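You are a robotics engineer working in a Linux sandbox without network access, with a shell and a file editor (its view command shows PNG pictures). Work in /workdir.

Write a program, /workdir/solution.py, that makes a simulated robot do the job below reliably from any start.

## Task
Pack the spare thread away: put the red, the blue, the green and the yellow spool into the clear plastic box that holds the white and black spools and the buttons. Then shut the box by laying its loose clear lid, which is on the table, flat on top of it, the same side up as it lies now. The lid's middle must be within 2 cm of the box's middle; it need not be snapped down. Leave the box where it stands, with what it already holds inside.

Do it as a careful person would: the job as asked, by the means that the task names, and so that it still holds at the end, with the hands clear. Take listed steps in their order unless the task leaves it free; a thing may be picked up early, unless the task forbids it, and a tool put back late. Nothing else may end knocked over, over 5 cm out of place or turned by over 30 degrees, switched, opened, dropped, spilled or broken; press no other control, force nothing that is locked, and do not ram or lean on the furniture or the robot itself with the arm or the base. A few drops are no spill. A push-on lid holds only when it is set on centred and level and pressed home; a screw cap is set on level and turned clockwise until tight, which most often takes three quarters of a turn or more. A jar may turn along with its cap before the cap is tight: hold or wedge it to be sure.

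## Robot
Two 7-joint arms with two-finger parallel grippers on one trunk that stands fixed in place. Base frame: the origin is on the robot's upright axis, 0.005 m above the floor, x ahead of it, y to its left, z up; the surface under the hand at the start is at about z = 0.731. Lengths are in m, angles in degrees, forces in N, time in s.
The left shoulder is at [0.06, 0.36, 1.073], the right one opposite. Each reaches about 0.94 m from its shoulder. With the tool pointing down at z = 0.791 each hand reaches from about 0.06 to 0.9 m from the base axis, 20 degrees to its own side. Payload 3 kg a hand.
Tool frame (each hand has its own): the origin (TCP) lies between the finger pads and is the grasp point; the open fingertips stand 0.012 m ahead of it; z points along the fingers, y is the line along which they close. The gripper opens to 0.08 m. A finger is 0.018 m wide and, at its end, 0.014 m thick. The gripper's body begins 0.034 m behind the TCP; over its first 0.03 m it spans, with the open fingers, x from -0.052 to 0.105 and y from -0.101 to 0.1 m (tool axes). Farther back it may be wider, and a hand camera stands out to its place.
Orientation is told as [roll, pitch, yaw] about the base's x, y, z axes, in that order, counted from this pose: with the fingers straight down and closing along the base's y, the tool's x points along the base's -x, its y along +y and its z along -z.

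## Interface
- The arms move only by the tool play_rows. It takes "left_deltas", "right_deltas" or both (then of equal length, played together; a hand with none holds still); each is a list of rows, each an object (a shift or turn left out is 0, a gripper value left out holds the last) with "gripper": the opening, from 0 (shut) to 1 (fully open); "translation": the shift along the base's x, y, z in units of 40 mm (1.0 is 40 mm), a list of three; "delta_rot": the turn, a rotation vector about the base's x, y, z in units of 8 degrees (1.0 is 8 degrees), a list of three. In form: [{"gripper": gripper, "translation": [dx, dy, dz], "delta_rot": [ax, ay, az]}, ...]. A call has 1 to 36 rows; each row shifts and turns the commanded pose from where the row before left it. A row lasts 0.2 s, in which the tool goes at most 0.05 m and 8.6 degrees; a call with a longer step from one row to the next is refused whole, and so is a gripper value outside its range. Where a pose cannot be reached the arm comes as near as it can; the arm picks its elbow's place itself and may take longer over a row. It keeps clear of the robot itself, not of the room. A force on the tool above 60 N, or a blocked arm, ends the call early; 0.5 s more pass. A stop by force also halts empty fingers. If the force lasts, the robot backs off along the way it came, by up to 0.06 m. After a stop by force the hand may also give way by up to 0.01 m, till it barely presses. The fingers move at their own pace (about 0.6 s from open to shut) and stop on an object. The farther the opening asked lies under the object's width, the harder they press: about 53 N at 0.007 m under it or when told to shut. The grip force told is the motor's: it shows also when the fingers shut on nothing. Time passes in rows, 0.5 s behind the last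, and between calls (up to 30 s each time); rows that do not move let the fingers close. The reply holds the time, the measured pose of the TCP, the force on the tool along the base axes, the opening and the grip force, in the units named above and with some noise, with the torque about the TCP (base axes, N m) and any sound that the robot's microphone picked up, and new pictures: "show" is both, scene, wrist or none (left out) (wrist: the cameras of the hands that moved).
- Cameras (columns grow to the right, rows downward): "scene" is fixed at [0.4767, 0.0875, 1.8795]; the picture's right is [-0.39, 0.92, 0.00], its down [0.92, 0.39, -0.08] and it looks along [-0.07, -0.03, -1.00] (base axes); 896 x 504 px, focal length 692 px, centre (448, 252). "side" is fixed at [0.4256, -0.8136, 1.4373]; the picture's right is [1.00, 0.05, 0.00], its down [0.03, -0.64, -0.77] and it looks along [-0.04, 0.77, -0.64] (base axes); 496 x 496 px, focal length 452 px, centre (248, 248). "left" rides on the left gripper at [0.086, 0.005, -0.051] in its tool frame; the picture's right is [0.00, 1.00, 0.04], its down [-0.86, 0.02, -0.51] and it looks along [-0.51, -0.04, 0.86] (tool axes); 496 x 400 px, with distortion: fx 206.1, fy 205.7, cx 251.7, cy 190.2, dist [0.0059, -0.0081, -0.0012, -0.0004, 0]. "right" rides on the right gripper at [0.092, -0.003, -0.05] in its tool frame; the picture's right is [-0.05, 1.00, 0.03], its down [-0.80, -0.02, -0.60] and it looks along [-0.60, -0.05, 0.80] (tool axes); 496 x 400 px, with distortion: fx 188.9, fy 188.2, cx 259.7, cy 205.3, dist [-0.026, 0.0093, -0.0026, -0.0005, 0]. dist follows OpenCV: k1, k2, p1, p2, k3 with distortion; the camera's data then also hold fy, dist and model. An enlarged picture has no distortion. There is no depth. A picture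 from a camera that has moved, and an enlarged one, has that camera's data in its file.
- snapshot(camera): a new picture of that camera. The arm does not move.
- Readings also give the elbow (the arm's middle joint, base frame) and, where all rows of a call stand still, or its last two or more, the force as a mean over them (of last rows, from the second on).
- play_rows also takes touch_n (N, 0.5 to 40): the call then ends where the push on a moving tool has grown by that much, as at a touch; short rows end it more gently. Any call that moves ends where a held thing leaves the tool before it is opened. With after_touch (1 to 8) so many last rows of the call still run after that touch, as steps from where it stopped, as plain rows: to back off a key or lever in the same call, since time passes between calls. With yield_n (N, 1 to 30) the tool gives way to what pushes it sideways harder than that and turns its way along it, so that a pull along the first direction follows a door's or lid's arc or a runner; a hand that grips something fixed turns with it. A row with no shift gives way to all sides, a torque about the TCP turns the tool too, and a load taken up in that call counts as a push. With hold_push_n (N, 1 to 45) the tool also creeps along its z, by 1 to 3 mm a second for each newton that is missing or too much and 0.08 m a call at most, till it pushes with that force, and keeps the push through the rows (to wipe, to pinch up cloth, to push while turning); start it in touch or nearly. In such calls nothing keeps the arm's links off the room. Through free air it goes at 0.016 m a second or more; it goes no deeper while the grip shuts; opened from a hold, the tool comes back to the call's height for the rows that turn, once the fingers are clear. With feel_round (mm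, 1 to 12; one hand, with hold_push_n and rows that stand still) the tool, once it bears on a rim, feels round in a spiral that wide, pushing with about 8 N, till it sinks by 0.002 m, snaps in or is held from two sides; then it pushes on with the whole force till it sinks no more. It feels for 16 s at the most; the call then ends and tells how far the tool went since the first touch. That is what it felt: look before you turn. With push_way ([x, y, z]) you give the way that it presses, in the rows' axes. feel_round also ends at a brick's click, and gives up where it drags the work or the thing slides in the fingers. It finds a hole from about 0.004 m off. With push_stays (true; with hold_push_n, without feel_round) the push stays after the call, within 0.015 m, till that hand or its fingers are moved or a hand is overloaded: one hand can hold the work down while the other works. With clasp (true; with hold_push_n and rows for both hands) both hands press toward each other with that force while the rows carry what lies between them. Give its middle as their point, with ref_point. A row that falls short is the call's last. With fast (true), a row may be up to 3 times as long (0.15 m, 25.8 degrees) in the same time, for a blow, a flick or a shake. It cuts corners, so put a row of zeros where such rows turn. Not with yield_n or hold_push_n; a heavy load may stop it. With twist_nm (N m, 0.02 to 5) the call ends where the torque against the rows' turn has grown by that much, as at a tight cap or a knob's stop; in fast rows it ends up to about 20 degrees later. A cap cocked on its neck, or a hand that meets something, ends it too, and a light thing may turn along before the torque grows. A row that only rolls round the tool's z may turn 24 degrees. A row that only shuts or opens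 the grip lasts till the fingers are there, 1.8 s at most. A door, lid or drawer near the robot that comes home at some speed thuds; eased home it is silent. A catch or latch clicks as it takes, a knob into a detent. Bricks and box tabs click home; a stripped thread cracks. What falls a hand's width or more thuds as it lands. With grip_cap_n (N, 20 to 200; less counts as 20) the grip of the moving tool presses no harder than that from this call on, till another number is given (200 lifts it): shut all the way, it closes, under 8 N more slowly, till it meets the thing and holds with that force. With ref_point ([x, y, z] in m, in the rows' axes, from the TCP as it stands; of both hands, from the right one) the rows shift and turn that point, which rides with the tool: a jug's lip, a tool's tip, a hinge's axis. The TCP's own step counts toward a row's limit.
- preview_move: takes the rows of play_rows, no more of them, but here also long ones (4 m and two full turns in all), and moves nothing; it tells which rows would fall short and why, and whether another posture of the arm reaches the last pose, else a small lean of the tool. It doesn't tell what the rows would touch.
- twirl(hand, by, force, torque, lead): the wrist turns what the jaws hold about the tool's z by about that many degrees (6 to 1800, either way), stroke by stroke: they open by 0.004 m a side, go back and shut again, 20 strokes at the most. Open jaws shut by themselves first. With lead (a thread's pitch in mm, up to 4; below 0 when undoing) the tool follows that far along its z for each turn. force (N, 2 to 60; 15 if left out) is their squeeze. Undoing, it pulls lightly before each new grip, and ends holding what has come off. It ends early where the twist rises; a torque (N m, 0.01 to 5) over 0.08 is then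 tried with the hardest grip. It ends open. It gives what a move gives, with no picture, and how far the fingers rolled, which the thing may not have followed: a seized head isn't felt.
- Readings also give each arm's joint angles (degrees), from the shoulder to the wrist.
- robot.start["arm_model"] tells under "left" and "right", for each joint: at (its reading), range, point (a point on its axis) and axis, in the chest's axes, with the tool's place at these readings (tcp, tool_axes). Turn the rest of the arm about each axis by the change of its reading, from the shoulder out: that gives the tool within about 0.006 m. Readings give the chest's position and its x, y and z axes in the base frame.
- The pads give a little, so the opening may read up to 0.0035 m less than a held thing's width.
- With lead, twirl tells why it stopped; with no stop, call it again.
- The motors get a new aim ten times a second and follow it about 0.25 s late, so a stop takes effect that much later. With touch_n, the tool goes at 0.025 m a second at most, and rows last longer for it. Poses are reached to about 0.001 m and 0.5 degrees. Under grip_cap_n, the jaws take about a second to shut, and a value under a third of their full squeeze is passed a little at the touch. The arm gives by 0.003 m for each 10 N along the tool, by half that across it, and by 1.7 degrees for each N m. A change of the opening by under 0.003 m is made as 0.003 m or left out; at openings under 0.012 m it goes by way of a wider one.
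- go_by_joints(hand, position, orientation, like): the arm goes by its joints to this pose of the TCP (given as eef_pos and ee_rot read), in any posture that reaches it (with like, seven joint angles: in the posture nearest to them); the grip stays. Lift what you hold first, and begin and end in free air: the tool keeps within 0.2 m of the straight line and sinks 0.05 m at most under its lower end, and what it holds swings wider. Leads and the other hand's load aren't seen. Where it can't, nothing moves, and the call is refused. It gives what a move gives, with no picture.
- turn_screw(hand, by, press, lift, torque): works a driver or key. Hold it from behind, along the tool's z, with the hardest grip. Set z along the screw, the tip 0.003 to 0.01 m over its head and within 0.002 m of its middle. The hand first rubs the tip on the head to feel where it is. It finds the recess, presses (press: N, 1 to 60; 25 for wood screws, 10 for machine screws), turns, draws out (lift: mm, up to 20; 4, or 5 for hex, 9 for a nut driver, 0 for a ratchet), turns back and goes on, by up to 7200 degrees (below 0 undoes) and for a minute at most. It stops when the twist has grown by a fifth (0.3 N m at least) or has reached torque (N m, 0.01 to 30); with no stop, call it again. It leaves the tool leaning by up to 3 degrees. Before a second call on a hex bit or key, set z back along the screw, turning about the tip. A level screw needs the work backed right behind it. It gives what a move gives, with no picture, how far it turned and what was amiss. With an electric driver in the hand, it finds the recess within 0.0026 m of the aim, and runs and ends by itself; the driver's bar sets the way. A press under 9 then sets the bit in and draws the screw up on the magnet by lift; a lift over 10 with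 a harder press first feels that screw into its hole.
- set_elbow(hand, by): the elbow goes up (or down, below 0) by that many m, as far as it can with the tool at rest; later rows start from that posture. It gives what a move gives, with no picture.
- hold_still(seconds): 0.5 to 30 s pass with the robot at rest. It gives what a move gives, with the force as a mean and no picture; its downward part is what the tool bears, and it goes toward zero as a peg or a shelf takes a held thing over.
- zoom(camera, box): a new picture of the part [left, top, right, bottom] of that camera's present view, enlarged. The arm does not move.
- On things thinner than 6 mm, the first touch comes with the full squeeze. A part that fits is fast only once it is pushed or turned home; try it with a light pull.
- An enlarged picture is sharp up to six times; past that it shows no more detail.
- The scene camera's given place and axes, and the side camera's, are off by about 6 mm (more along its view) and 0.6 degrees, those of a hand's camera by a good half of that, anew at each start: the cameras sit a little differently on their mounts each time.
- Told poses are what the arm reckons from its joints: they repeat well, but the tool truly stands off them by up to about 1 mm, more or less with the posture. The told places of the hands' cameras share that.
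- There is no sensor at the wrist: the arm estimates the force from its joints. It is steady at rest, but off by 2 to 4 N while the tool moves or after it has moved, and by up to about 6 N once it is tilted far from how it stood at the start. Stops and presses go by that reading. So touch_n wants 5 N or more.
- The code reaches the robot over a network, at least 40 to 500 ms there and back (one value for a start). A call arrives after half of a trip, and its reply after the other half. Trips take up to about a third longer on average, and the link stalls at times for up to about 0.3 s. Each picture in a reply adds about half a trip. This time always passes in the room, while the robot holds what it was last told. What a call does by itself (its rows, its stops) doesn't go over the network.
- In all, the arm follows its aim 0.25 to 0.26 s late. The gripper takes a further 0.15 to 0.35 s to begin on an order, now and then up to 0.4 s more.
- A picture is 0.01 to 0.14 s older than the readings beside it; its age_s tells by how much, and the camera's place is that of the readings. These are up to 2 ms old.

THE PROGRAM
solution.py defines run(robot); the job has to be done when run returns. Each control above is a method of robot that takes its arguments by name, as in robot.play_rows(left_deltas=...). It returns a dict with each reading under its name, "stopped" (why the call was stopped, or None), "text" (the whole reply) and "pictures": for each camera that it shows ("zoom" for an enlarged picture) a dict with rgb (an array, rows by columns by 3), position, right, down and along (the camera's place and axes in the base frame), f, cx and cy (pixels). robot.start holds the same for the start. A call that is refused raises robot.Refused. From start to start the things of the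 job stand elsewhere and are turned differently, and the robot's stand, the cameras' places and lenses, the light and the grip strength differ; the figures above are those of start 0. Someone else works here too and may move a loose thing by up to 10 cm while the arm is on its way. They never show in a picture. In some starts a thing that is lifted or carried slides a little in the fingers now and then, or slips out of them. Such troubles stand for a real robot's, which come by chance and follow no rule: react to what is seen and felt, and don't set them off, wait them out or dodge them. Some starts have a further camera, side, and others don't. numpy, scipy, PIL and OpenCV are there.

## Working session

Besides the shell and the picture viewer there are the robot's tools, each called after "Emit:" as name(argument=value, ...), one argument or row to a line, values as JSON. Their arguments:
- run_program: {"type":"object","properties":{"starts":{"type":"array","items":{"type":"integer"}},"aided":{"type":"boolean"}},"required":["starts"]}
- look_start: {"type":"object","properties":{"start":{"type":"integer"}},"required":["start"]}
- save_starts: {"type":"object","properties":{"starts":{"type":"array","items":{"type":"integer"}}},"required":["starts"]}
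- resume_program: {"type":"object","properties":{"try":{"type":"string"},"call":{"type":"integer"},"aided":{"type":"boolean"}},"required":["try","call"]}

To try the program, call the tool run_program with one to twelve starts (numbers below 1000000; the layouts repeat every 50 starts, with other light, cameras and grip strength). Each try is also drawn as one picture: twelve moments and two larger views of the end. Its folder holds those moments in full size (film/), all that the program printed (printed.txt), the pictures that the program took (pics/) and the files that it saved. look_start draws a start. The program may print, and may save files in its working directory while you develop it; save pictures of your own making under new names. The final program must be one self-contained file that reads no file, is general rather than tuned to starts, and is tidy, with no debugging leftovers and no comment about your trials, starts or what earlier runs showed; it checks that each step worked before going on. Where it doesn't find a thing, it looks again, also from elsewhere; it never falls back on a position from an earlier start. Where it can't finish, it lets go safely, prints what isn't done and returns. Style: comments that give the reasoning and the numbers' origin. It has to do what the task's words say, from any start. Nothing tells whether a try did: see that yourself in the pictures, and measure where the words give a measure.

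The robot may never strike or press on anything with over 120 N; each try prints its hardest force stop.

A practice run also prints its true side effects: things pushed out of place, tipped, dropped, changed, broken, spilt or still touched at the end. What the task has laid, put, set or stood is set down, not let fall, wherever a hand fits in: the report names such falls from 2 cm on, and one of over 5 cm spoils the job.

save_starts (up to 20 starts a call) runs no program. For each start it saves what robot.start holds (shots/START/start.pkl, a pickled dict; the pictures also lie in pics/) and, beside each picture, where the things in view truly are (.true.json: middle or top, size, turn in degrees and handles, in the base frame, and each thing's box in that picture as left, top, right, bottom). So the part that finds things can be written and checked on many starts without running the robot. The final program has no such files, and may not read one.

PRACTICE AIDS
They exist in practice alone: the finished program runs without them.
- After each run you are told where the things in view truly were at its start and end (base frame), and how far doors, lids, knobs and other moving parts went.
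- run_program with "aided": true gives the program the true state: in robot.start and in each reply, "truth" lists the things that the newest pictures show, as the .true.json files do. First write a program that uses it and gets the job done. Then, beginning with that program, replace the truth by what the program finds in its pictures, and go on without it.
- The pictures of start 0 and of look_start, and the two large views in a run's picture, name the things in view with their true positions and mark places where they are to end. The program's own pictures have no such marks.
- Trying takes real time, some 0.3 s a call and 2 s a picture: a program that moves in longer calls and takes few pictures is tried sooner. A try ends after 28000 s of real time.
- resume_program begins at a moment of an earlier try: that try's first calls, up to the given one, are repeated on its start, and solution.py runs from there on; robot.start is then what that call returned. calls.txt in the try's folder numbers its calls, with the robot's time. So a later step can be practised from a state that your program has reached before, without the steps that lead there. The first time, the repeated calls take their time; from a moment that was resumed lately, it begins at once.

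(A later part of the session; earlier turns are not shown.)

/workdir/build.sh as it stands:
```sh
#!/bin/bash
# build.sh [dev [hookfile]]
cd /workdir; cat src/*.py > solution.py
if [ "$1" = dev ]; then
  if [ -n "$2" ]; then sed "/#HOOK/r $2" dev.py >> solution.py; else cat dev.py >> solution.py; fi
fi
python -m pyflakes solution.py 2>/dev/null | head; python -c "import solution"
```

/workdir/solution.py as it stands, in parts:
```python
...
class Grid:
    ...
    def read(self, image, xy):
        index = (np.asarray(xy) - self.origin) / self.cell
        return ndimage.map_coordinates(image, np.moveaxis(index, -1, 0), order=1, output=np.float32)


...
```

```bash
cd /workdir && ./build.sh && awk 'length>120' solution.py | wc -l; grep -n -i -E 'truth|open\(|pickle|debug|trial|aided|todo|print\(' solution.py; python - <<'E'
import ast,re
s=open('/workdir/solution.py').read();t=ast.parse(s)
names=[n.name for n in ast.walk(t) if isinstance(n,(ast.FunctionDef,ast.ClassDef))]+[x.id for n in t.body if isinstance(n,ast.Assign) for x in n.targets if isinstance(x,ast.Name)]
print('unused',[n for n in set(names) if len(re.findall(r'\b'+n+r'\b',s))<2])
E
sed -n 150,420p solution.py
```

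```text
0
1317:                print("Looking again:", trouble)
1321:        print(f"Not done: these spools aren't in the box: {', '.join(job.room.missing())}. The box is still open.")
1323:        print("Not done: the spools are in the box, but the lid doesn't lie on it as it should.")
unused []
        return cv2.remap(rgb, pixels, None, cv2.INTER_LINEAR, borderMode=cv2.BORDER_REPLICATE), self.shows(pixels)


# ------------------------------------------------------------- calibration

def grain(view, grid, z):
    """The fine pattern of the plane, free of light and shade; clipped so that clutter doesn't outweigh wood."""
    rgb, covered = view.from_above(grid, z)
    grey = np.log(rgb.mean(-1) + 10)
    return np.clip(smooth(grey, 1) - smooth(grey, 4), -0.04, 0.04) * covered, covered, rgb


def rough_table_height(scene, hand, centre):
    """The height at which two cameras see the same pattern, allowing 3 cm for their mounting errors."""
    inner, outer = Grid(centre, 0.21, 0.003), Grid(centre, 0.24, 0.003)
    heights = hand.place[2] - np.arange(0.16, 0.62, 0.005)  # from just under the fingers to a low table
    likeness = [cv2.matchTemplate(grain(scene, outer, z)[0], grain(hand, inner, z)[0], cv2.TM_CCORR_NORMED).max()
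                for z in heights]
    return heights[np.argmax(likeness)], max(likeness)


def tie_points(a, b, centre, z, slack):
    """Pixels of two views that show the same bit of bare wood, sought `slack` mm around."""
    grid, r = Grid(centre, 0.26, 0.001), 22  # a patch of 45 mm holds several lines of the grain
    (grain_a, has_a, rgb), (grain_b, has_b, _) = grain(a, grid, z), grain(b, grid, z)
    if (has_a & has_b).mean() < 0.03:
        return np.zeros((0, 2)), np.zeros((0, 2))
    usable = ndimage.minimum_filter(has_a & has_b, 2 * r + 1)
    bare = is_wood(smooth(rgb, 1.2), wood_colour(rgb[has_a & has_b]), 0.6, 0.06)
    usable &= ndimage.uniform_filter(bare.astype(np.float32), 2 * r + 1) > 0.99
    pairs, far = [], r + slack
    for i in range(far, len(usable) - far, r):
        for j in range(far, len(usable) - far, r):
            if not usable[i, j]:
                continue
            match = cv2.matchTemplate(grain_b[i - far:i + far + 1, j - far:j + far + 1],
                                      grain_a[i - r:i + r + 1, j - r:j + r + 1], cv2.TM_CCOEFF_NORMED)
            u, v = np.unravel_index(match.argmax(), match.shape)
            if match[u, v] > 0.45 and 0 < u < 2 * slack and 0 < v < 2 * slack:  # a true peak, and beyond chance
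                shift = np.array([u + vertex(*match[u - 1:u + 2, v]), v + vertex(*match[u, v - 1:v + 2])]) - slack
                pairs.append((grid.xy[i, j], grid.xy[i, j] + shift * grid.cell))
    pairs = at_height(np.reshape(pairs, (-1, 2, 2)), z)
    return a.pixel(pairs[:, 0]), b.pixel(pairs[:, 1])


def calibrate(pairs, mounts, z):
    """Adjust the mounts and the table's height till all pairs (view, view, place) agree on the wood.

    The hand cameras look from several known poses, which ties everything to the arms' own frame.
    Gives the height and, for each pair, the number of ties that agree within a millimetre."""
    names = list(mounts)
    # Stated mounting errors: 0.6 degrees and 6 mm (more along the view), a good half of that on the hands.
    spread = np.concatenate([np.array([0.01, 0.01, 0.01, 0.006, 0.006, 0.012]) * (0.6 if n in HANDS else 1)
                             for n in names])
    x = np.concatenate([mounts[n] for n in names] + [[z]])

    def gaps(x):
        for k, name in enumerate(names):
            mounts[name][:] = x[6 * k:6 * k + 6]
        return [a.on_plane(pa, x[-1]) - b.on_plane(pb, x[-1]) for (a, b, _), (pa, pb) in zip(pairs, ties)]

    # At the scene camera's distance those errors come to about 12 mm, and the first search allows thrice that.
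    for slack, scales in ((36, (0.01, 0.003, 0.001)), (5, (0.001, 0.0006))):
        ties = [tie_points(a, b, centre, x[-1], slack) for a, b, centre in pairs]
        for scale in scales:
            # False matches lose their weight step by step. The ties of one picture share the arm's
            # error of up to a millimetre, so each counts as if it were good to only 2 mm.
            weight = 1 / np.sqrt(1 + (length(np.concatenate(gaps(x))) / scale) ** 2)[:, None] / 0.002
            x = least_squares(lambda x: np.r_[(np.concatenate(gaps(x)) * weight).ravel(), x[:-1] / spread],
                              x, x_scale=0.01, max_nfev=6).x
        agreeing = [int((length(g) < 0.001).sum()) for g in gaps(x)]
    return x[-1], agreeing


# ------------------------------------------------------------------ colour

def tint(rgb):
    """Colour without brightness: (red against green, yellow against blue) of the logarithms."""
    r, g, b = np.moveaxis(np.log(rgb + 8), -1, 0)
    return np.stack([(r - g) / 2 ** 0.5, (r + g - 2 * b) / 6 ** 0.5], -1)


def wood_colour(pixels):
    """The table top's colour: brighter than the floor, and yellower than the white arms or anything clear."""
    pixels = pixels.reshape(-1, 3)[::5]
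    pixels = pixels[pixels.mean(-1) >= 0.55 * np.percentile(pixels.mean(-1), 80)]
    yellow = tint(pixels)[:, 1]
    low, high = np.percentile(yellow, [55, 85])
    return np.median(pixels[(yellow >= low) & (yellow <= high)], 0)


def saturation(rgb, wood):
    """How much of the wood's tint a pixel has: 1 for bare wood, 0 for grey."""
    return tint(rgb) @ tint(wood) / length(tint(wood)) ** 2


def is_wood(rgb, wood, palest, hue_slack):
    """Wood has one hue however it is lit. Clear plastic makes it paler and adds a little of the room's colour."""
    share = saturation(rgb, wood)
    off_hue = length(tint(rgb) - share[..., None] * tint(wood))
    return (off_hue < hue_slack) & (share > palest) & (share < 1.7) & (rgb.mean(-1) > 0.5 * wood.mean())


# ------------------------------------------------- the clear box and its lid

class Slab:
    """An upright rounded rectangle: the box or the lid. `yaw` is the direction of its long sides."""

    def __init__(self, shape, centre, yaw, size, foot):
        self.shape, self.centre, self.yaw, self.size, self.foot = shape, np.array(centre, float), yaw, size, foot
        self.half = size * np.array([0.5, 0.5 * shape.width])
        self.top = foot + size * shape.height

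    def moved(self, centre, yaw=None, foot=None):
        return Slab(self.shape, centre, self.yaw if yaw is None else yaw, self.size,
                    self.foot if foot is None else foot)

    def is_at(self, other, within):
        """Whether the middles are that close, and the turn between the two moves no end farther either."""
        return max(length(self.centre - other.centre), abs(np.radians(self.yaw - other.yaw)) * self.half[0]) < within

    def distance(self, xy):
        """From the outline; below 0 inside."""
        return rectangle_distance(xy, self.centre, self.yaw, self.half)

    def side(self, k, share, eye):
        """Points (`share` from -1 to 1) on the straight part of side k's silhouette as seen from `eye`,
        the outward normal, and whether that silhouette is the upper edge rather than the foot."""
        normal, along = turn2(self.yaw + 90 * k).T
        out, across = self.half[k % 2], self.half[1 - k % 2] - CORNER * self.size
        upper = (eye[:2] - self.centre) @ normal < out
        xy = self.centre + normal * out + np.outer(share * across, along)
        return at_height(xy, self.top - 0.001 if upper else self.foot + 0.001), at_height(normal, 0.0), upper


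def veil(rgb):
    """Grows with each sheet of clear plastic: it adds more blue than red on wood, and more of both on dark things."""
    logs = np.log(rgb + 8)
    return logs[..., 2] - 0.6 * logs[..., 0]


def unveiling(view, grid, z, before=None):
    """In the plane at height z: the way in which the veil thins, or the veil that was added since a view `before`.
    A sheet's edge takes about 0.008 a millimetre away; steeper edges count no more."""
    rgb, covered = view.from_above(grid, z)
    added = veil(smooth(rgb, 0.7)) - (veil(smooth(before.from_above(grid, z)[0], 0.7)) if before else 0)
    slope = -np.stack(np.gradient(added, grid.cell), -1)
    return slope * (covered / np.maximum(length(slope), 8))[..., None]


def paling(view, grid, z):
    """The same for a search among clutter, from the wood's tint alone. Also gives where wood shows, and the grey."""
    rgb, covered = view.from_above(grid, z)
    wood = wood_colour(rgb[covered] if covered.any() else rgb)
    wooden = is_wood(smooth(rgb, 0.7), wood, 0.2, 0.14) & covered
    slope = np.stack(np.gradient(np.log(np.clip(saturation(smooth(rgb, 1.2), wood), 0.2, 2))), -1)
    # The plastic takes 20 to 40 % of the tint away over about three cells.
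    slope *= (ndimage.binary_erosion(wooden, iterations=2) / np.maximum(length(slope), 0.05))[..., None]
    return slope, wooden, rgb.mean(-1)


def outline_match(slope, cell, half, yaw):
    """For each place, the mean outward slope along the straight parts of a rectangle round it."""
    r = int(length(half) / cell) + 1
    kernel = np.zeros((2 * r + 1, 2 * r + 1, 2), np.float32)
    for k, count in enumerate((60, 90, 60, 90)):  # 300 points, shared out by the sides' lengths
        normal, along = turn2(yaw + 90 * k).T
        points = half[k % 2] * normal + np.outer(np.linspace(-0.83, 0.83, count) * half[1 - k % 2], along)
        np.add.at(kernel, tuple(np.round(points / cell).astype(int).T + r), normal / 300)
    return sum(cv2.filter2D(np.float32(slope[..., i]), -1, kernel[..., i], borderType=cv2.BORDER_CONSTANT)
               for i in (0, 1))


def best_outlines(slope, grid, shape, sizes, yaws, foot):
    """(match from 0 to 1, slab) for the slabs whose outline the slopes follow, the best first."""
    best, choice = np.zeros(grid.xy.shape[:2]), np.zeros(grid.xy.shape)
    for yaw, size in product(yaws, sizes):
        match = outline_match(slope, grid.cell, Slab(shape, (0, 0), yaw, size, foot).half, yaw)
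        choice[match > best] = yaw, size
        best = np.maximum(best, match)
    while best.max() > 0.2:
        peak = np.unravel_index(best.argmax(), best.shape)
        yield best[peak], Slab(shape, grid.xy[peak], *choice[peak], foot)
        best[length(grid.xy - grid.xy[peak]) < 0.1] = 0  # a nearer one would overlap this one


def clear_candidates(view, grid, shape, sizes, foot):
    """Where a wide view may show the box or the lid, as (slab, dark area inside it), the likeliest first.
    Top and foot are matched together, which keeps the box's rim from being taken for its floor."""
    top = foot + shape.height * np.mean(sizes)
    slope, wooden, grey = paling(view, grid, top)
    slope = (slope + paling(view, grid, foot)[0]) / 2
    found = []
    for match, slab in islice(best_outlines(slope, grid, shape, sizes, range(0, 180, 4), foot), 5):
        inside = slab.distance(grid.xy) < -0.025
        dark = (grey[inside] < 0.55 * np.median(grey[inside])).sum() * grid.cell ** 2
        found.append((match * min(1, wooden[inside].mean() / 0.6), slab, dark))  # wood must show through
    return [entry[1:] for entry in sorted(found, key=itemgetter(0), reverse=True)]


def edge_near(view, points, normal):
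    """The straight edge within 3.5 mm of a row of points: its ends, and its strength from 0 to 1.
    The box's walls may be paler or darker than the wood, so any colour step counts that is the same all along."""
    step = 0.0005
    offsets = np.arange(-15, 16) * step  # 8 more at either end for the filter
    pixels = view.pixel(points[:, None] + offsets[:, None] * normal).astype(np.float32)
    shown = view.shows(pixels).all(1)
    if shown.mean() < 0.3:
        return None, 0.0
    strip = np.log(cv2.remap(view.rgb, pixels[shown], None, cv2.INTER_LINEAR) + 8) @ UNLIKE_GRAIN.T
    slope = ndimage.gaussian_filter(strip, (2, 1.6, 0), order=(0, 1, 0))
    slope = np.float32(slope / np.hypot(length(slope), 0.7)[..., None])  # a glint counts no more than a plain edge
    rows, columns = np.indices(slope.shape[:2], np.float32)
    tilt = np.linspace(-1, 1, len(rows), dtype=np.float32)[:, None]
    leans = np.arange(-4, 4.5, 0.5, dtype=np.float32)
    lines = length([cv2.remap(slope, columns + lean * tilt, rows, cv2.INTER_LINEAR).mean(0) for lean in leans])
    i, j = np.unravel_index(lines[:, 8:-8].argmax(), lines[:, 8:-8].shape)
    offset = offsets[j + 8] + step * (np.clip(vertex(*lines[i, j + 7:j + 10]), -1, 1) + leans[i] * np.array([-1, 1]))
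    return points[shown][[0, -1]] + np.outer(offset, normal), float(lines[i, j + 8])


def fit_slab(slab, views):
    """Fit a slab that is known to about 3 mm to its edges in the views."""
    edges = []
    for view, k in product(views, range(4)):
        points, normal, upper = slab.side(k, np.linspace(-1, 1, 120), view.place)
        ends, strength = edge_near(view, points, normal)
        if strength > 0.2:
            # The box's foot is rounded, so its silhouette there is only a hint.
            edges.append((view, k, view.pixel(ends), strength * (1 if upper or slab.shape is LID else 0.2)))

    def varied(mm):
        return Slab(slab.shape, slab.centre + mm[:2] / 1000, slab.yaw + mm[2] / 2, slab.size + mm[3] / 1000, slab.foot)

    def misses(mm):
        result = [0.01 * mm]  # what no edge tells stays as it was
        for view, k, pixels, weight in edges:
            (point,), normal, _ = varied(mm).side(k, np.zeros(1), view.place)
            result.append(1000 * weight * (view.on_plane(pixels, point[2]) - point[:2]) @ normal[:2])
        return np.concatenate(result)

    return varied(least_squares(misses, np.zeros(4), loss="soft_l1", f_scale=0.4).x)


def clear_thing_near(guess, views, sizes):
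    """The box or the lid, measured in close views from above that were aimed at a guess, or None.
    The search goes by the level sheet, the box's floor or the lid's top, which is paler than the wood in any light."""
    grid = Grid(guess.centre, 0.16, 0.0015)
    slope = np.mean([unveiling(view, grid, guess.foot if guess.shape is BOX else guess.top) for view in views], 0)
    found = best_outlines(slope, grid, guess.shape, sizes, guess.yaw + np.arange(-9, 10, 1.5), guess.foot)
    match, slab = next(found, (0, None))
    return fit_slab(slab, views) if match > 0.72 else None  # about three sides of the four


def lid_around(guess, views, before=(None, None)):
    """The lid within about 0.1 m of a guess, turned any way, or None. Given the same views from `before`
    it came there, only what has changed counts, so that the box's rim can't be taken for it."""
    grid = Grid(guess.centre, 0.2, 0.002)
    level = guess.top - 0.003  # seen aslant, the outline is partly that of the skirt's lower edge
    slope = np.mean([unveiling(view, grid, level, earlier) for view, earlier in zip(views, before)], 0)
    found = best_outlines(slope, grid, LID, [guess.size], guess.yaw + np.arange(-90, 90, 2), guess.foot)
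    match, lid = next(found, (0, None))
    return lid if match > 0.55 else None  # over half the outline: fingers or the box may hide the rest


# ------------------------------------------------------------------ spools

# `axis` is the direction in which a spool lies, or None when it stands. White and black have the colour None.
Spool = namedtuple("Spool", "colour xy axis")
```

Emit:
run_program(
  starts=[30,31,32,33,34,35,36,37,38,39],
)

```text
start 30: the program ran to its end; ended at 409 s after 219 calls; force stops 0; side effects: none; picture: runs/028_start30/film.png
truly, at the start (base frame, m): thread spool middle [0.466, 0.361, 0.822], turned 73.0 degrees; clear sewing box middle [0.438, 0.116, 0.836], turned -98.0 degrees; thread spool middle [0.538, 0.471, 0.822], turned -23.0 degrees; thread spool middle [0.486, 0.515, 0.822], turned -127.0 degrees; thread spool middle [0.343, 0.41, 0.822], turned -149.0 degrees; sewing box lid middle [0.351, -0.384, 0.802], turned -92.0 degrees; thread spool middle [0.459, 0.112, 0.826], turned -98.0 degrees; thread spool middle [0.408, 0.162, 0.826], turned -98.0 degrees; coat button middle [0.447, 0.066, 0.803], turned -98.0 degrees; coat button middle [0.441, 0.032, 0.803], turned -98.0 degrees; coat button middle [0.4, 0.073, 0.803], turned -98.0 degrees; coat button middle [0.395, 0.039, 0.803], turned -98.0 degrees; cross-head screwdriver middle [0.653, 0.021, 0.803], turned -13.0 degrees; star screwdriver middle [0.683, 0.075, 0.803], turned -1.0 degrees; flat screwdriver middle [0.693, 0.125, 0.803], turned -10.0 degrees; cleaning brush middle [0.66, -0.03, 0.806], turned 2.0 degrees
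truly, at the end (base frame, m): thread spool middle [0.406, 0.106, 0.826], turned 82.0 degrees; clear sewing box middle [0.438, 0.115, 0.836], turned -98.0 degrees; thread spool middle [0.491, 0.158, 0.826], turned 7.0 degrees; thread spool middle [0.475, 0.056, 0.826], turned -117.0 degrees; thread spool middle [0.457, 0.169, 0.826], turned 112.0 degrees; sewing box lid middle [0.436, 0.117, 0.879], turned -99.0 degrees; pen middle [0.057, 0.981, 1.002], turned 29.0 degrees
truly, parts that move: kitchen scale tare button slides from 0 (shut) to 2 (open) mm: -0 at the start, -0 to -0 on the way, -0 at the end; sim card drawer slides from 0 (shut) to 105 (open) mm: 0 at the start, 0 to 0 on the way, 0 at the end; multimeter dial turns from 0 (shut) to 100 (open) degrees: 0 at the start, 0 to 0 on the way, 0 at the end

start 31: the program ran to its end; ended at 441 s after 227 calls; force stops 0; side effects: none; picture: runs/028_start31/film.png
truly, at the start (base frame, m): thread spool middle [0.384, 0.095, 0.823], turned 100.0 degrees; clear sewing box middle [0.546, -0.065, 0.834], turned 109.0 degrees; thread spool middle [0.543, 0.291, 0.823], turned -103.0 degrees; thread spool middle [0.608, 0.332, 0.823], turned -38.0 degrees; thread spool middle [0.383, 0.291, 0.823], turned 56.0 degrees; sewing box lid middle [0.469, -0.438, 0.8], turned -86.0 degrees; thread spool middle [0.594, -0.093, 0.827], turned 109.0 degrees; thread spool middle [0.526, -0.072, 0.827], turned 109.0 degrees; scrap tray middle [0.742, 0.309, 0.81], turned -87.0 degrees; small steel dish middle [0.751, -0.125, 0.81], turned -73.0 degrees; scrap circuit board middle [0.742, 0.31, 0.8], turned -87.0 degrees; scrap circuit board middle [0.739, 0.368, 0.8], turned -87.0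 degrees; scrap circuit board middle [0.745, 0.252, 0.8], turned -87.0 degrees; coat button middle [0.561, -0.011, 0.801], turned 109.0 degrees; cleaning brush middle [0.765, -0.05, 0.804], turned 4.0 degrees; coat button middle [0.516, -0.026, 0.801], turned 109.0 degrees
truly, at the end (base frame, m): thread spool middle [0.514, -0.12, 0.827], turned 31.0 degrees; clear sewing box middle [0.546, -0.066, 0.834], turned 109.0 degrees; thread spool middle [0.558, -0.045, 0.827], turned -163.0 degrees; thread spool middle [0.483, -0.03, 0.827], turned 23.0 degrees; thread spool middle [0.556, -0.13, 0.827], turned 25.0 degrees; sewing box lid middle [0.546, -0.066, 0.873], turned -71.0 degrees; pen middle [0.006, 0.901, 0.997], turned 4.0 degrees
truly, parts that move: kitchen scale tare button slides from 0 (shut) to 2 (open) mm: -0 at the start, -0 to -0 on the way, -0 at the end; multimeter dial turns from 0 (shut) to 100 (open) degrees: 0 at the start, 0 to 0 on the way, 0 at the end

start 32: the program ran to its end; ended at 616 s after 319 calls; force stops 0; side effects: none; picture: runs/028_start32/film.png
truly, at the start (base frame, m): thread spool middle [0.474, 0.449, 0.832], turned -163.0 degrees; clear sewing box middle [0.548, -0.08, 0.847], turned 81.0 degrees; thread spool middle [0.515, 0.102, 0.832], turned -38.0 degrees; thread spool middle [0.623, 0.444, 0.832], turned 39.0 degrees; thread spool middle [0.579, 0.246, 0.832], turned -112.0 degrees; sewing box lid middle [0.556, -0.466, 0.812], turned -85.0 degrees; thread spool middle [0.578, -0.128, 0.837], turned 81.0 degrees; thread spool middle [0.527, -0.077, 0.837], turned 81.0 degrees; coat button middle [0.545, 0.004, 0.813], turned 81.0 degrees; coat button middle [0.587,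 -0.038, 0.813], turned 81.0 degrees; coat button middle [0.54, -0.03, 0.813], turned 81.0 degrees; coat button middle [0.593, -0.003, 0.813], turned 81.0 degrees
truly, at the end (base frame, m): thread spool middle [0.523, -0.17, 0.837], turned 139.0 degrees; clear sewing box middle [0.546, -0.093, 0.847], turned 82.0 degrees; thread spool middle [0.498, -0.142, 0.837], turned 13.0 degrees; thread spool middle [0.562, -0.103, 0.837], turned 30.0 degrees; thread spool middle [0.503, -0.048, 0.837], turned -71.0 degrees; sewing box lid middle [0.546, -0.093, 0.888], turned -98.0 degrees; pen middle [0.059, 0.906, 1.015], turned 5.0 degrees
truly, parts that move: multimeter dial turns from 0 (shut) to 100 (open) degrees: 0 at the start, 0 to 0 on the way, 0 at the end; kitchen scale tare button slides from 0 (shut) to 2 (open) mm: -0 at the start, -0 to -0 on the way, -0 at the end
Looking again: the left arm can't get there (it found no way there; nothing moved)
Looking again: the box doesn't show under the lid

start 33: the program ran to its end; ended at 403 s after 226 calls; force stops 0; side effects: none; picture: runs/028_start33/film.png
truly, at the start (base frame, m): thread spool middle [0.355, 0.526, 0.836], turned 123.0 degrees; clear sewing box middle [0.487, 0.224, 0.848], turned -105.0 degrees; thread spool middle [0.496, 0.465, 0.836], turned -132.0 degrees; thread spool middle [0.509, 0.524, 0.836], turned -51.0 degrees; thread spool middle [0.548, 0.606, 0.836], turned 14.0 degrees; sewing box lid middle [0.435, -0.305, 0.814], turned -85.0 degrees; thread spool middle [0.462, 0.274, 0.84], turned -105.0 degrees; coat button middle [0.48, 0.141, 0.815], turned -105.0 degrees; cleaning brush middle [0.696, 0.075, 0.818], turned 30.0 degrees; thread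 spool middle [0.507, 0.219, 0.84], turned -105.0 degrees; coat button middle [0.49, 0.174, 0.815], turned -105.0 degrees; coat button middle [0.435, 0.153, 0.815], turned -105.0 degrees; cross-head screwdriver middle [0.702, 0.153, 0.815], turned 18.0 degrees; coat button middle [0.444, 0.187, 0.815], turned -105.0 degrees; black test lead plug middle [0.728, -0.2, 0.848], turned -85.0 degrees; small steel dish middle [0.777, 0.03, 0.824], turned -107.0 degrees
truly, at the end (base frame, m): thread spool middle [0.513, 0.296, 0.84], turned 24.0 degrees; clear sewing box middle [0.486, 0.223, 0.848], turned -105.0 degrees; thread spool middle [0.513, 0.256, 0.84], turned -135.0 degrees; thread spool middle [0.452, 0.218, 0.84], turned -69.0 degrees; thread spool middle [0.52, 0.161, 0.84], turned 13.0 degrees; sewing box lid middle [0.486, 0.224, 0.889], turned -105.0 degrees
truly, parts that move: multimeter dial turns from 0 (shut) to 100 (open) degrees: 0 at the start, 0 to 0 on the way, 0 at the end; soldering station switch turns from 0 (shut) to 16 (open) degrees: -0 at the start, -0 to -0 on the way, -0 at the end; heat dial turns from 0 (shut) to 100 (open) degrees: 0 at the start, 0 to 0 on the way, 0 at the end; kitchen scale tare button slides from 0 (shut) to 2 (open) mm: -0 at the start, -0 to -0 on the way, -0 at the end

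start 34: the program ran to its end; ended at 386 s after 219 calls; force stops 0; side effects: none; picture: runs/028_start34/film.png
truly, at the start (base frame, m): thread spool middle [0.428, 0.386, 0.756], turned -99.0 degrees; clear sewing box middle [0.477, 0.207, 0.769], turned 79.0 degrees; thread spool middle [0.478, 0.464, 0.756], turned 3.0 degrees; thread spool middle [0.389, 0.416, 0.756], turned -92.0 degrees; thread spool middle [0.367, 0.373, 0.756], turned 8.0 degrees; sewing box lid middle [0.398, -0.312, 0.738], turned -90.0 degrees; lid middle [0.855, -0.017, 0.847], turned -140.0 degrees; cross-head screwdriver middle [0.666, 0.085, 0.738], turned -7.0 degrees; cleaning brush middle [0.687, 0.021, 0.741], turned 11.0 degrees; star screwdriver middle [0.686, 0.121, 0.738], turned 1.0 degrees; small steel dish middle [0.709, -0.045, 0.747], turned -93.0 degrees; thread spool middle [0.502, 0.162, 0.759], turned 79.0 degrees; flat screwdriver middle [0.668, 0.145, 0.738], turned -3.0 degrees; isopropyl alcohol bottle middle [0.855, -0.017, 0.792], turned -140.0 degrees; thread spool middle [0.458, 0.21, 0.759], turned 79.0 degrees; black test lead middle [0.72, -0.151, 0.739]
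truly, at the end (base frame, m): thread spool middle [0.455, 0.174, 0.759], turned -80.0 degrees; clear sewing box middle [0.475, 0.207, 0.769], turned 79.0 degrees; thread spool middle [0.493, 0.221, 0.759], turned 32.0 degrees; thread spool middle [0.443, 0.261, 0.759], turned -73.0 degrees; thread spool middle [0.455, 0.137, 0.759], turned -21.0 degrees; sewing box lid middle [0.475, 0.207, 0.806], turned -102.0 degrees
truly, parts that move: multimeter dial turns from 0 (shut) to 100 (open) degrees: 0 at the start, 0 to 0 on the way, 0 at the end; soldering station switch turns from 0 (shut) to 16 (open) degrees: -0 at the start, -0 to -0 on the way, -0 at the end; heat dial turns from 0 (shut) to 100 (open) degrees: 0 at the start, 0 to 0 on the way, 0 at the end

start 35: the program ran to its end; ended at 435 s after 220 calls; force stops 0; side effects: none; picture: runs/028_start35/film.png
truly, at the start (base frame, m): thread spool middle [0.445, 0.2, 0.826], turned -29.0 degrees; clear sewing box middle [0.557, 0.186, 0.837], turned -87.0 degrees; thread spool middle [0.599, 0.435, 0.826], turned -142.0 degrees; thread spool middle [0.442, 0.467, 0.826], turned 124.0 degrees; thread spool middle [0.505, 0.5, 0.826], turned 9.0 degrees; sewing box lid middle [0.467, -0.338, 0.803], turned -87.0 degrees; coat button middle [0.529, 0.104, 0.804], turned -87.0 degrees; thread spool middle [0.577, 0.187, 0.83], turned -87.0 degrees; coat button middle [0.576, 0.106, 0.804], turned -87.0 degrees; coat button middle [0.528, 0.138, 0.804], turned -87.0 degrees; coat button middle [0.574, 0.14, 0.804], turned -87.0 degrees; thread spool middle [0.518, 0.226, 0.83], turned -87.0 degrees; cleaning brush middle [0.736, 0.034, 0.807], turned 19.0 degrees;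 star screwdriver middle [0.759, 0.142, 0.804], turned 4.0 degrees; flat screwdriver middle [0.757, 0.171, 0.804], turned 7.0 degrees; cross-head screwdriver middle [0.82, 0.118, 0.804], turned 2.0 degrees
truly, at the end (base frame, m): thread spool middle [0.601, 0.237, 0.83], turned -10.0 degrees; clear sewing box middle [0.557, 0.187, 0.837], turned -87.0 degrees; thread spool middle [0.604, 0.134, 0.83], turned -113.0 degrees; thread spool middle [0.568, 0.247, 0.83], turned 36.0 degrees; thread spool middle [0.526, 0.175, 0.83], turned 9.0 degrees; sewing box lid middle [0.557, 0.187, 0.877], turned -87.0 degrees
truly, parts that move: multimeter dial turns from 0 (shut) to 100 (open) degrees: 0 at the start, 0 to 0 on the way, 0 at the end; kitchen scale tare button slides from 0 (shut) to 2 (open) mm: -0 at the start, -0 to -0 on the way, -0 at the end

start 36: the program ran to its end; ended at 884 s after 519 calls; force stops 0; side effects: none; picture: runs/028_start36/film.png
truly, at the start (base frame, m): thread spool middle [0.297, 0.31, 0.826], turned 27.0 degrees; clear sewing box middle [0.449, 0.01, 0.839], turned -126.0 degrees; thread spool middle [0.373, 0.342, 0.826], turned -133.0 degrees; thread spool middle [0.434, 0.467, 0.826], turned -88.0 degrees; thread spool middle [0.375, 0.41, 0.826], turned 45.0 degrees; sewing box lid middle [0.399, -0.382, 0.804], turned -86.0 degrees; thread spool middle [0.466, -0.002, 0.83], turned -126.0 degrees; thread spool middle [0.443, 0.066, 0.83], turned -126.0 degrees; coat button middle [0.434, -0.037, 0.805], turned -126.0 degrees; coat button middle [0.414, -0.066, 0.805], turned -126.0 degrees; coat button middle [0.395, -0.01, 0.805], turned -126.0 degrees; coat button middle [0.375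, -0.038, 0.805], turned -126.0 degrees; scrap tray middle [0.626, 0.434, 0.815], turned -100.0 degrees; scrap circuit board middle [0.617, 0.377, 0.805], turned -100.0 degrees; scrap circuit board middle [0.627, 0.435, 0.805], turned -100.0 degrees; cross-head screwdriver middle [0.685, 0.084, 0.805], turned 2.0 degrees
truly, at the end (base frame, m): thread spool middle [0.297, 0.31, 0.826], turned 27.0 degrees; clear sewing box middle [0.449, 0.01, 0.839], turned -126.0 degrees; thread spool middle [0.499, 0.065, 0.83], turned 156.0 degrees; thread spool middle [0.517, 0.025, 0.83], turned -89.0 degrees; thread spool middle [0.428, 0.027, 0.83], turned 5.0 degrees; sewing box lid middle [0.399, -0.382, 0.804], turned -86.0 degrees; pen middle [-0.045, 0.985, 1.006], turned 51.0 degrees
truly, parts that move: kitchen scale tare button slides from 0 (shut) to 2 (open) mm: -0 at the start, -0 to -0 on the way, -0 at the end; multimeter dial turns from 0 (shut) to 100 (open) degrees: 0 at the start, 0 to 0 on the way, 0 at the end
Looking again: the red spool isn't where it was seen
Looking again: the red spool isn't where it was seen
Looking again: the red spool isn't where it was seen
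Looking again: the red spool isn't where it was seen
Looking again: the red spool isn't where it was seen
Looking again: the red spool isn't where it was seen
Looking again: the red spool isn't where it was seen
Looking again: the red spool isn't where it was seen
Looking again: the red spool isn't where it was seen
Looking again: the red spool isn't where it was seen
Looking again: the red spool isn't where it was seen
Looking again: the red spool isn't where it was seen
Not done: these spools aren't in the box: red. The box is still open.

start 37: the program ran to its end; ended at 373 s after 221 calls; force stops 0; side effects: none; picture: runs/028_start37/film.png
truly, at the start (base frame, m): thread spool middle [0.331, 0.475, 0.821], turned -174.0 degrees; clear sewing box middle [0.447, 0.229, 0.833], turned 32.0 degrees; thread spool middle [0.389, 0.434, 0.821], turned 131.0 degrees; thread spool middle [0.447, 0.402, 0.821], turned 151.0 degrees; thread spool middle [0.466, 0.487, 0.821], turned -131.0 degrees; sewing box lid middle [0.443, -0.307, 0.799], turned -85.0 degrees; thread spool middle [0.431, 0.175, 0.825], turned 32.0 degrees; thread spool middle [0.436, 0.246, 0.825], turned 32.0 degrees; coat button middle [0.504, 0.227, 0.8], turned 32.0 degrees; coat button middle [0.533, 0.246, 0.8], turned 32.0 degrees; coat button middle [0.478, 0.267, 0.8], turned 32.0 degrees; coat button middle [0.508, 0.286, 0.8], turned 32.0 degrees; cross-head screwdriver middle [0.703, 0.15, 0.8], turned -2.0 degrees; flat screwdriver middle [0.701, 0.219, 0.8], turned 21.0 degrees; cleaning brush middle [0.723, 0.09, 0.803], turned 17.0 degrees; scrap circuit board middle [0.603, 0.538, 0.799], turned -53.0 degrees
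truly, at the end (base frame, m): thread spool middle [0.391, 0.207, 0.825], turned -155.0 degrees; clear sewing box middle [0.448, 0.228, 0.833], turned 32.0 degrees; thread spool middle [0.467, 0.226, 0.825], turned 130.0 degrees; thread spool middle [0.489, 0.198, 0.825], turned 150.0 degrees; thread spool middle [0.466, 0.297, 0.825], turned -163.0 degrees; sewing box lid middle [0.448, 0.228, 0.874], turned -148.0 degrees; pen middle [-0.008, 1.01, 0.999], turned -34.0 degrees
truly, parts that move: multimeter dial turns from 0 (shut) to 100 (open) degrees: 0 at the start, 0 to 0 on the way, 0 at the end; soldering station switch turns from 0 (shut) to 16 (open) degrees: -0 at the start, -0 to -0 on the way, -0 at the end; heat dial turns from 0 (shut) to 100 (open) degrees: 0 at the start, 0 to 0 on the way, 0 at the end

start 38: the program ran to its end; ended at 398 s after 221 calls; force stops 0; side effects: none; picture: runs/028_start38/film.png
truly, at the start (base frame, m): thread spool middle [0.368, 0.315, 0.772], turned 127.0 degrees; clear sewing box middle [0.462, 0.087, 0.784], turned 117.0 degrees; thread spool middle [0.384, 0.436, 0.772], turned 70.0 degrees; thread spool middle [0.439, 0.461, 0.772], turned -81.0 degrees; thread spool middle [0.479, 0.503, 0.772], turned 106.0 degrees; sewing box lid middle [0.436, -0.304, 0.751], turned -88.0 degrees; thread spool middle [0.51, 0.067, 0.776], turned 117.0 degrees; thread spool middle [0.444, 0.078, 0.776], turned 117.0 degrees; lid middle [0.855, -0.016, 0.862], turned -87.0 degrees; cleaning brush middle [0.716, 0.042, 0.755], turned 9.0 degrees; cross-head screwdriver middle [0.725, 0.095, 0.752], turned -7.0 degrees; star screwdriver middle [0.711, 0.144, 0.752], turned 3.0 degrees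; coat button middle [0.468, 0.139, 0.753], turned 117.0 degrees; coat button middle [0.429, 0.119, 0.753], turned 117.0 degrees; small steel dish middle [0.764, -0.025, 0.761], turned -84.0 degrees; coat button middle [0.453, 0.167, 0.753], turned 117.0 degrees
truly, at the end (base frame, m): thread spool middle [0.48, 0.029, 0.776], turned 108.0 degrees; clear sewing box middle [0.461, 0.087, 0.784], turned 117.0 degrees; thread spool middle [0.467, 0.109, 0.776], turned 1.0 degrees; thread spool middle [0.436, 0.153, 0.777], turned -112.0 degrees; thread spool middle [0.401, 0.108, 0.776], turned 116.0 degrees; sewing box lid middle [0.461, 0.087, 0.821], turned -63.0 degrees
truly, parts that move: kitchen scale tare button slides from 0 (shut) to 2 (open) mm: -0 at the start, -0 to -0 on the way, -0 at the end; multimeter dial turns from 0 (shut) to 100 (open) degrees: 0 at the start, 0 to 0 on the way, 0 at the end; soldering station switch turns from 0 (shut) to 16 (open) degrees: -0 at the start, -0 to -0 on the way, -0 at the end

start 39: the program ran to its end; ended at 384 s after 222 calls; force stops 0; side effects: none; picture: runs/028_start39/film.png
truly, at the start (base frame, m): thread spool middle [0.439, 0.545, 0.729], turned -47.0 degrees; clear sewing box middle [0.504, 0.241, 0.74], turned -85.0 degrees; thread spool middle [0.399, 0.252, 0.729], turned -140.0 degrees; thread spool middle [0.474, 0.411, 0.729], turned -119.0 degrees; thread spool middle [0.54, 0.428, 0.729], turned -66.0 degrees; sewing box lid middle [0.447, -0.229, 0.709], turned -85.0 degrees; black test lead plug middle [0.703, -0.134, 0.74], turned -85.0 degrees; small steel dish middle [0.717, 0.059, 0.718], turned -80.0 degrees; red test lead plug middle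 [0.706, -0.164, 0.74], turned -85.0 degrees; black test lead middle [0.745, -0.046, 0.71]; lid middle [0.88, 0.062, 0.815], turned -108.0 degrees; multimeter dial middle [0.754, -0.144, 0.736], turned to 0.0 degrees (shut 0.0, open 100.0); cross-head screwdriver middle [0.672, 0.172, 0.71], turned 9.0 degrees; cleaning brush middle [0.737, 0.135, 0.713], turned 15.0 degrees; black test probe middle [0.783, -0.08, 0.71], turned 6.0 degrees; coat button middle [0.525, 0.171, 0.71], turned -85.0 degrees
truly, at the end (base frame, m): thread spool middle [0.512, 0.281, 0.733], turned -64.0 degrees; clear sewing box middle [0.504, 0.243, 0.74], turned -85.0 degrees; thread spool middle [0.499, 0.312, 0.733], turned 141.0 degrees; thread spool middle [0.484, 0.225, 0.733], turned -58.0 degrees; thread spool middle [0.5, 0.188, 0.733], turned -66.0 degrees; sewing box lid middle [0.504, 0.244, 0.775], turned -85.0 degrees
truly, parts that move: multimeter dial turns from 0 (shut) to 100 (open) degrees: 0 at the start, 0 to 0 on the way, 0 at the end; sim card drawer slides from 0 (shut) to 93 (open) mm: 0 at the start, 0 to 0 on the way, 0 at the end; heat dial turns from 0 (shut) to 100 (open) degrees: 0 at the start, 0 to 0 on the way, 0 at the end; soldering station switch turns from 0 (shut) to 16 (open) degrees: -0 at the start, -0 to -0 on the way, -0 at the end; kitchen scale tare button slides from 0 (shut) to 2 (open) mm: -0 at the start, -0 to -0 on the way, -0 at the end
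```

```bash
cd /workdir && ls runs/028_start36/pics | grep -v json | tr '\n' ' ' | cut -c1-1500; echo; ls runs/028_start32/pics | grep -v json | tr '\n' ' '; cat runs/028_start36/pics/$(ls runs/028_start36/pics | grep json | sed -n 25p); cat mont.py; ./build.sh dev
```

```text
000_left.png 000_right.png 000_scene.png 000_side.png 004_zoom.png 007_zoom.png 011_zoom.png 015_zoom.png 016_zoom.png 017_zoom.png 021_zoom.png 024_zoom.png 028_zoom.png 031_zoom.png 036_zoom.png 040_zoom.png 044_zoom.png 047_zoom.png 050_zoom.png 054_zoom.png 057_zoom.png 060_zoom.png 061_zoom.png 068_zoom.png 072_zoom.png 076_zoom.png 080_zoom.png 083_zoom.png 086_zoom.png 087_zoom.png 094_zoom.png 097_zoom.png 107_zoom.png 119_zoom.png 122_zoom.png 129_zoom.png 132_zoom.png 141_zoom.png 151_zoom.png 154_zoom.png 161_zoom.png 164_zoom.png 173_zoom.png 182_zoom.png 186_zoom.png 194_zoom.png 197_zoom.png 200_zoom.png 204_zoom.png 207_zoom.png 209_zoom.png 210_zoom.png 211_zoom.png 214_zoom.png 218_zoom.png 222_zoom.png 225_zoom.png 232_zoom.png 235_zoom.png 238_zoom.png 242_zoom.png 245_zoom.png 247_zoom.png 248_zoom.png 249_zoom.png 252_zoom.png 255_zoom.png 260_zoom.png 263_zoom.png 269_zoom.png 273_zoom.png 276_zoom.png 279_zoom.png 282_zoom.png 285_zoom.png 286_zoom.png 287_zoom.png 290_zoom.png 293_zoom.png 297_zoom.png 300_zoom.png 307_zoom.png 310_zoom.png 313_zoom.png 316_zoom.png 320_zoom.png 322_zoom.png 323_zoom.png 324_zoom.png 327_zoom.png 330_zoom.png 334_zoom.png 337_zoom.png 344_zoom.png 347_zoom.png 350_zoom.png 353_zoom.png 356_zoom.png 359_zoom.png 360_zoom.png 361_zoom.png 364_zoom.png 367_zoom.png 371_zoom.png 374_zoom.png 381_zoom.png 384_zoom.png 387_zoom.png 390_zoom.png 393_zoom.png 395_zoom.png 397_zoom.png 398_zoom.png 401_zoom.png 404_zoom.png 408

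000_left.png 000_right.png 000_scene.png 000_side.png 004_zoom.png 008_zoom.png 012_zoom.png 016_zoom.png 017_zoom.png 018_zoom.png 022_zoom.png 025_zoom.png 029_zoom.png 033_zoom.png 038_zoom.png 041_zoom.png 045_zoom.png 049_zoom.png 051_zoom.png 055_zoom.png 059_zoom.png 062_zoom.png 065_zoom.png 066_zoom.png 073_zoom.png 077_zoom.png 087_zoom.png 097_zoom.png 100_zoom.png 107_zoom.png 110_zoom.png 121_zoom.png 130_zoom.png 134_zoom.png 140_zoom.png 144_zoom.png 153_zoom.png 163_zoom.png 166_zoom.png 173_zoom.png 176_zoom.png 185_zoom.png 194_zoom.png 197_zoom.png 200_zoom.png 203_zoom.png 206_zoom.png 220_zoom.png 223_zoom.png 226_zoom.png 234_zoom.png 236_zoom.png 239_zoom.png 241_zoom.png 267_zoom.png 269_zoom.png 272_zoom.png 292_zoom.png 295_zoom.png 298_zoom.png 301_zoom.png 304_zoom.png 306_zoom.png 310_zoom.png 313_zoom.png 320_zoom.png 322_zoom.png 325_zoom.png 327_zoom.png 352_zoom.png 361_zoom.png 364_zoom.png {"position": [0.3346, 0.234, 0.9352], "right": [-0.8931, -0.4416, -0.0849], "down": [-0.4082, 0.7167, 0.5656], "along": [-0.1889, 0.5398, -0.8203], "f": 364.8, "cx": 214.7, "cy": 247.8, "age_s": 0.041}import sys,cv2,numpy as np
def mont(ims,cols,out,h=None):
    if h: ims=[cv2.resize(i,None,fx=h/i.shape[0],fy=h/i.shape[0],interpolation=cv2.INTER_AREA if h<i.shape[0] else cv2.INTER_CUBIC) for i in ims]
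    rows=[]
    for k in range(0,len(ims),cols):
        r=ims[k:k+cols];H=max(i.shape[0] for i in r)
        rows.append(np.hstack([np.pad(i,((0,H-i.shape[0]),(0,2),(0,0))) for i in r]))
    W=max(r.shape[1] for r in rows)
    cv2.imwrite(out,np.vstack([np.pad(r,((0,2),(0,W-r.shape[1]),(0,0))) for r in rows]))
if __name__=='__main__':
    mont([cv2.imread(f) for f in sys.argv[3:]],int(sys.argv[1]),'pics/v.png',int(sys.argv[2]) or None)
```

View /workdir/runs/028_start32/film.png

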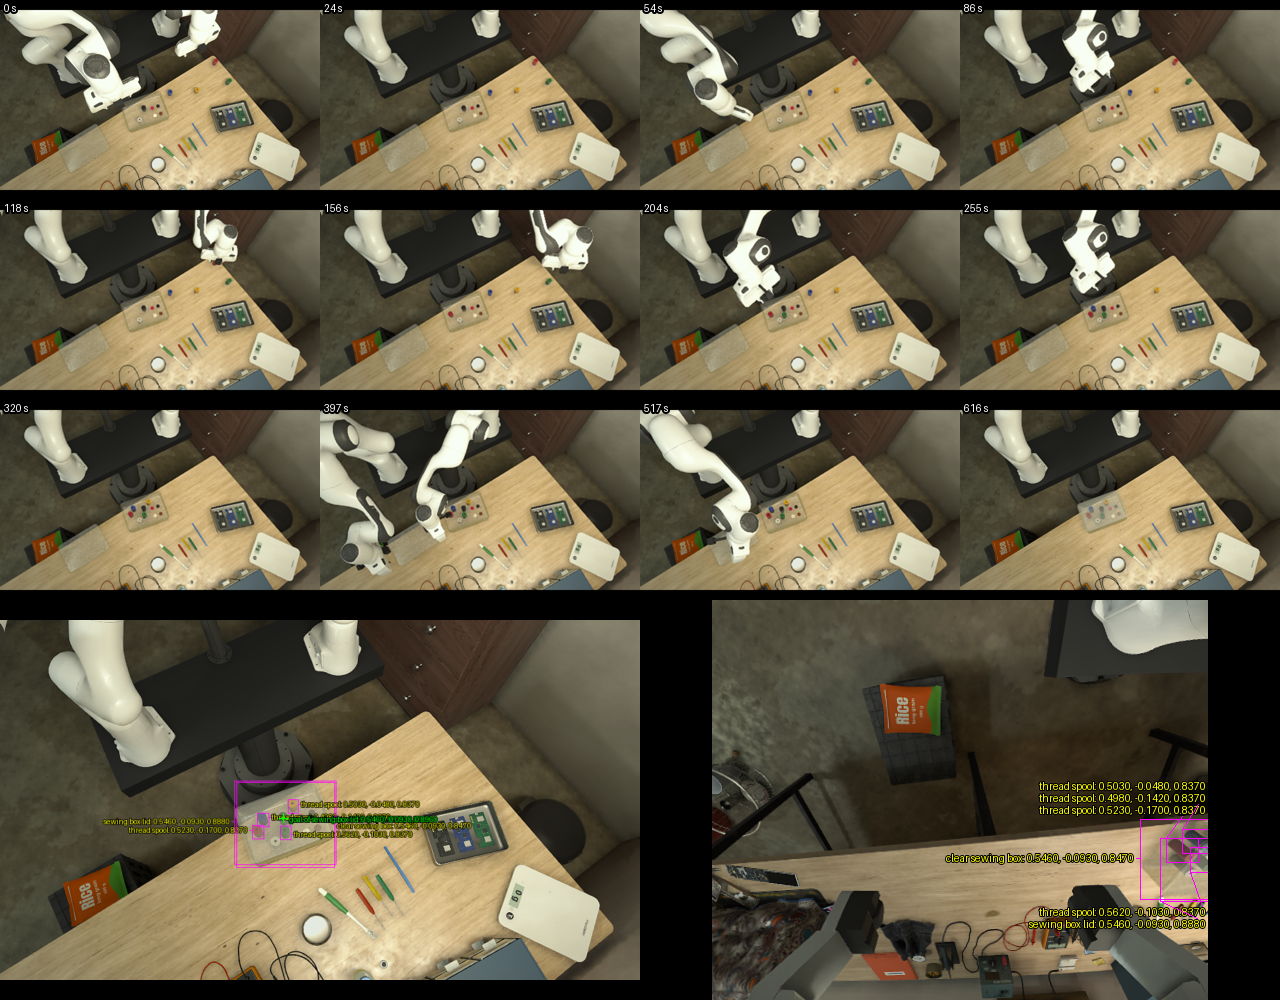

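Emit:
run_program(
  starts=[32,36],
  aided=true,
)

```text
start 32: the program ran to its end; ended at 611 s after 317 calls; force stops 0; side effects: none; picture: runs/029_start32/film.png
truly, at the start (base frame, m): thread spool middle [0.474, 0.449, 0.832], turned -163.0 degrees; clear sewing box middle [0.548, -0.08, 0.847], turned 81.0 degrees; thread spool middle [0.515, 0.102, 0.832], turned -38.0 degrees; thread spool middle [0.623, 0.444, 0.832], turned 39.0 degrees; thread spool middle [0.579, 0.246, 0.832], turned -112.0 degrees; sewing box lid middle [0.556, -0.466, 0.812], turned -85.0 degrees; thread spool middle [0.578, -0.128, 0.837], turned 81.0 degrees; thread spool middle [0.527, -0.077, 0.837], turned 81.0 degrees; coat button middle [0.545, 0.004, 0.813], turned 81.0 degrees; coat button middle [0.587, -0.038, 0.813], turned 81.0 degrees; coat button middle [0.54, -0.03, 0.813], turned 81.0 degrees; coat button middle [0.593, -0.003, 0.813], turned 81.0 degrees
truly, at the end (base frame, m): thread spool middle [0.522, -0.168, 0.837], turned 139.0 degrees; clear sewing box middle [0.547, -0.094, 0.847], turned 82.0 degrees; thread spool middle [0.598, -0.081, 0.837], turned 33.0 degrees; thread spool middle [0.562, -0.106, 0.837], turned 30.0 degrees; thread spool middle [0.508, -0.031, 0.837], turned -72.0 degrees; sewing box lid middle [0.546, -0.094, 0.888], turned -97.0 degrees; pen middle [0.059, 0.906, 1.015], turned 5.0 degrees
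truly, parts that move: multimeter dial turns from 0 (shut) to 100 (open) degrees: 0 at the start, 0 to 0 on the way, 0 at the end
Looking again: the box doesn't show under the lid

start 36: the program ran to its end; ended at 858 s after 518 calls; force stops 0; side effects: none; picture: runs/029_start36/film.png
truly, at the start (base frame, m): thread spool middle [0.297, 0.31, 0.826], turned 27.0 degrees; clear sewing box middle [0.449, 0.01, 0.839], turned -126.0 degrees; thread spool middle [0.373, 0.342, 0.826], turned -133.0 degrees; thread spool middle [0.434, 0.467, 0.826], turned -88.0 degrees; thread spool middle [0.375, 0.41, 0.826], turned 45.0 degrees; sewing box lid middle [0.399, -0.382, 0.804], turned -86.0 degrees; thread spool middle [0.466, -0.002, 0.83], turned -126.0 degrees; thread spool middle [0.443, 0.066, 0.83], turned -126.0 degrees; coat button middle [0.434, -0.037, 0.805], turned -126.0 degrees; coat button middle [0.414, -0.066, 0.805], turned -126.0 degrees; coat button middle [0.395, -0.01, 0.805], turned -126.0 degrees; coat button middle [0.375, -0.038, 0.805], turned -126.0 degrees; scrap tray middle [0.626, 0.434, 0.815], turned -100.0 degrees; scrap circuit board middle [0.617, 0.377, 0.805], turned -100.0 degrees; scrap circuit board middle [0.627, 0.435, 0.805], turned -100.0 degrees; cross-head screwdriver middle [0.685, 0.084, 0.805], turned 2.0 degrees
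truly, at the end (base frame, m): thread spool middle [0.297, 0.31, 0.826], turned 27.0 degrees; clear sewing box middle [0.45, 0.01, 0.839], turned -126.0 degrees; thread spool middle [0.5, 0.062, 0.83], turned 155.0 degrees; thread spool middle [0.517, 0.025, 0.83], turned -88.0 degrees; thread spool middle [0.429, 0.025, 0.83], turned 4.0 degrees; sewing box lid middle [0.399, -0.382, 0.804], turned -86.0 degrees; pen middle [-0.045, 0.985, 1.006], turned 51.0 degrees
truly, parts that move: kitchen scale tare button slides from 0 (shut) to 2 (open) mm: -0 at the start, -0 to -0 on the way, -0 at the end; multimeter dial turns from 0 (shut) to 100 (open) degrees: 0 at the start, 0 to 0 on the way, 0 at the end
Looking again: the red spool isn't where it was seen
Looking again: the red spool isn't where it was seen
Looking again: the red spool isn't where it was seen
Looking again: the red spool isn't where it was seen
Looking again: the red spool isn't where it was seen
Looking again: the red spool isn't where it was seen
Looking again: the red spool isn't where it was seen
Looking again: the red spool isn't where it was seen
Looking again: the red spool isn't where it was seen
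Looking again: the red spool isn't where it was seen
Looking again: the red spool isn't where it was seen
Looking again: the red spool isn't where it was seen
Not done: these spools aren't in the box: red. The box is still open.
```

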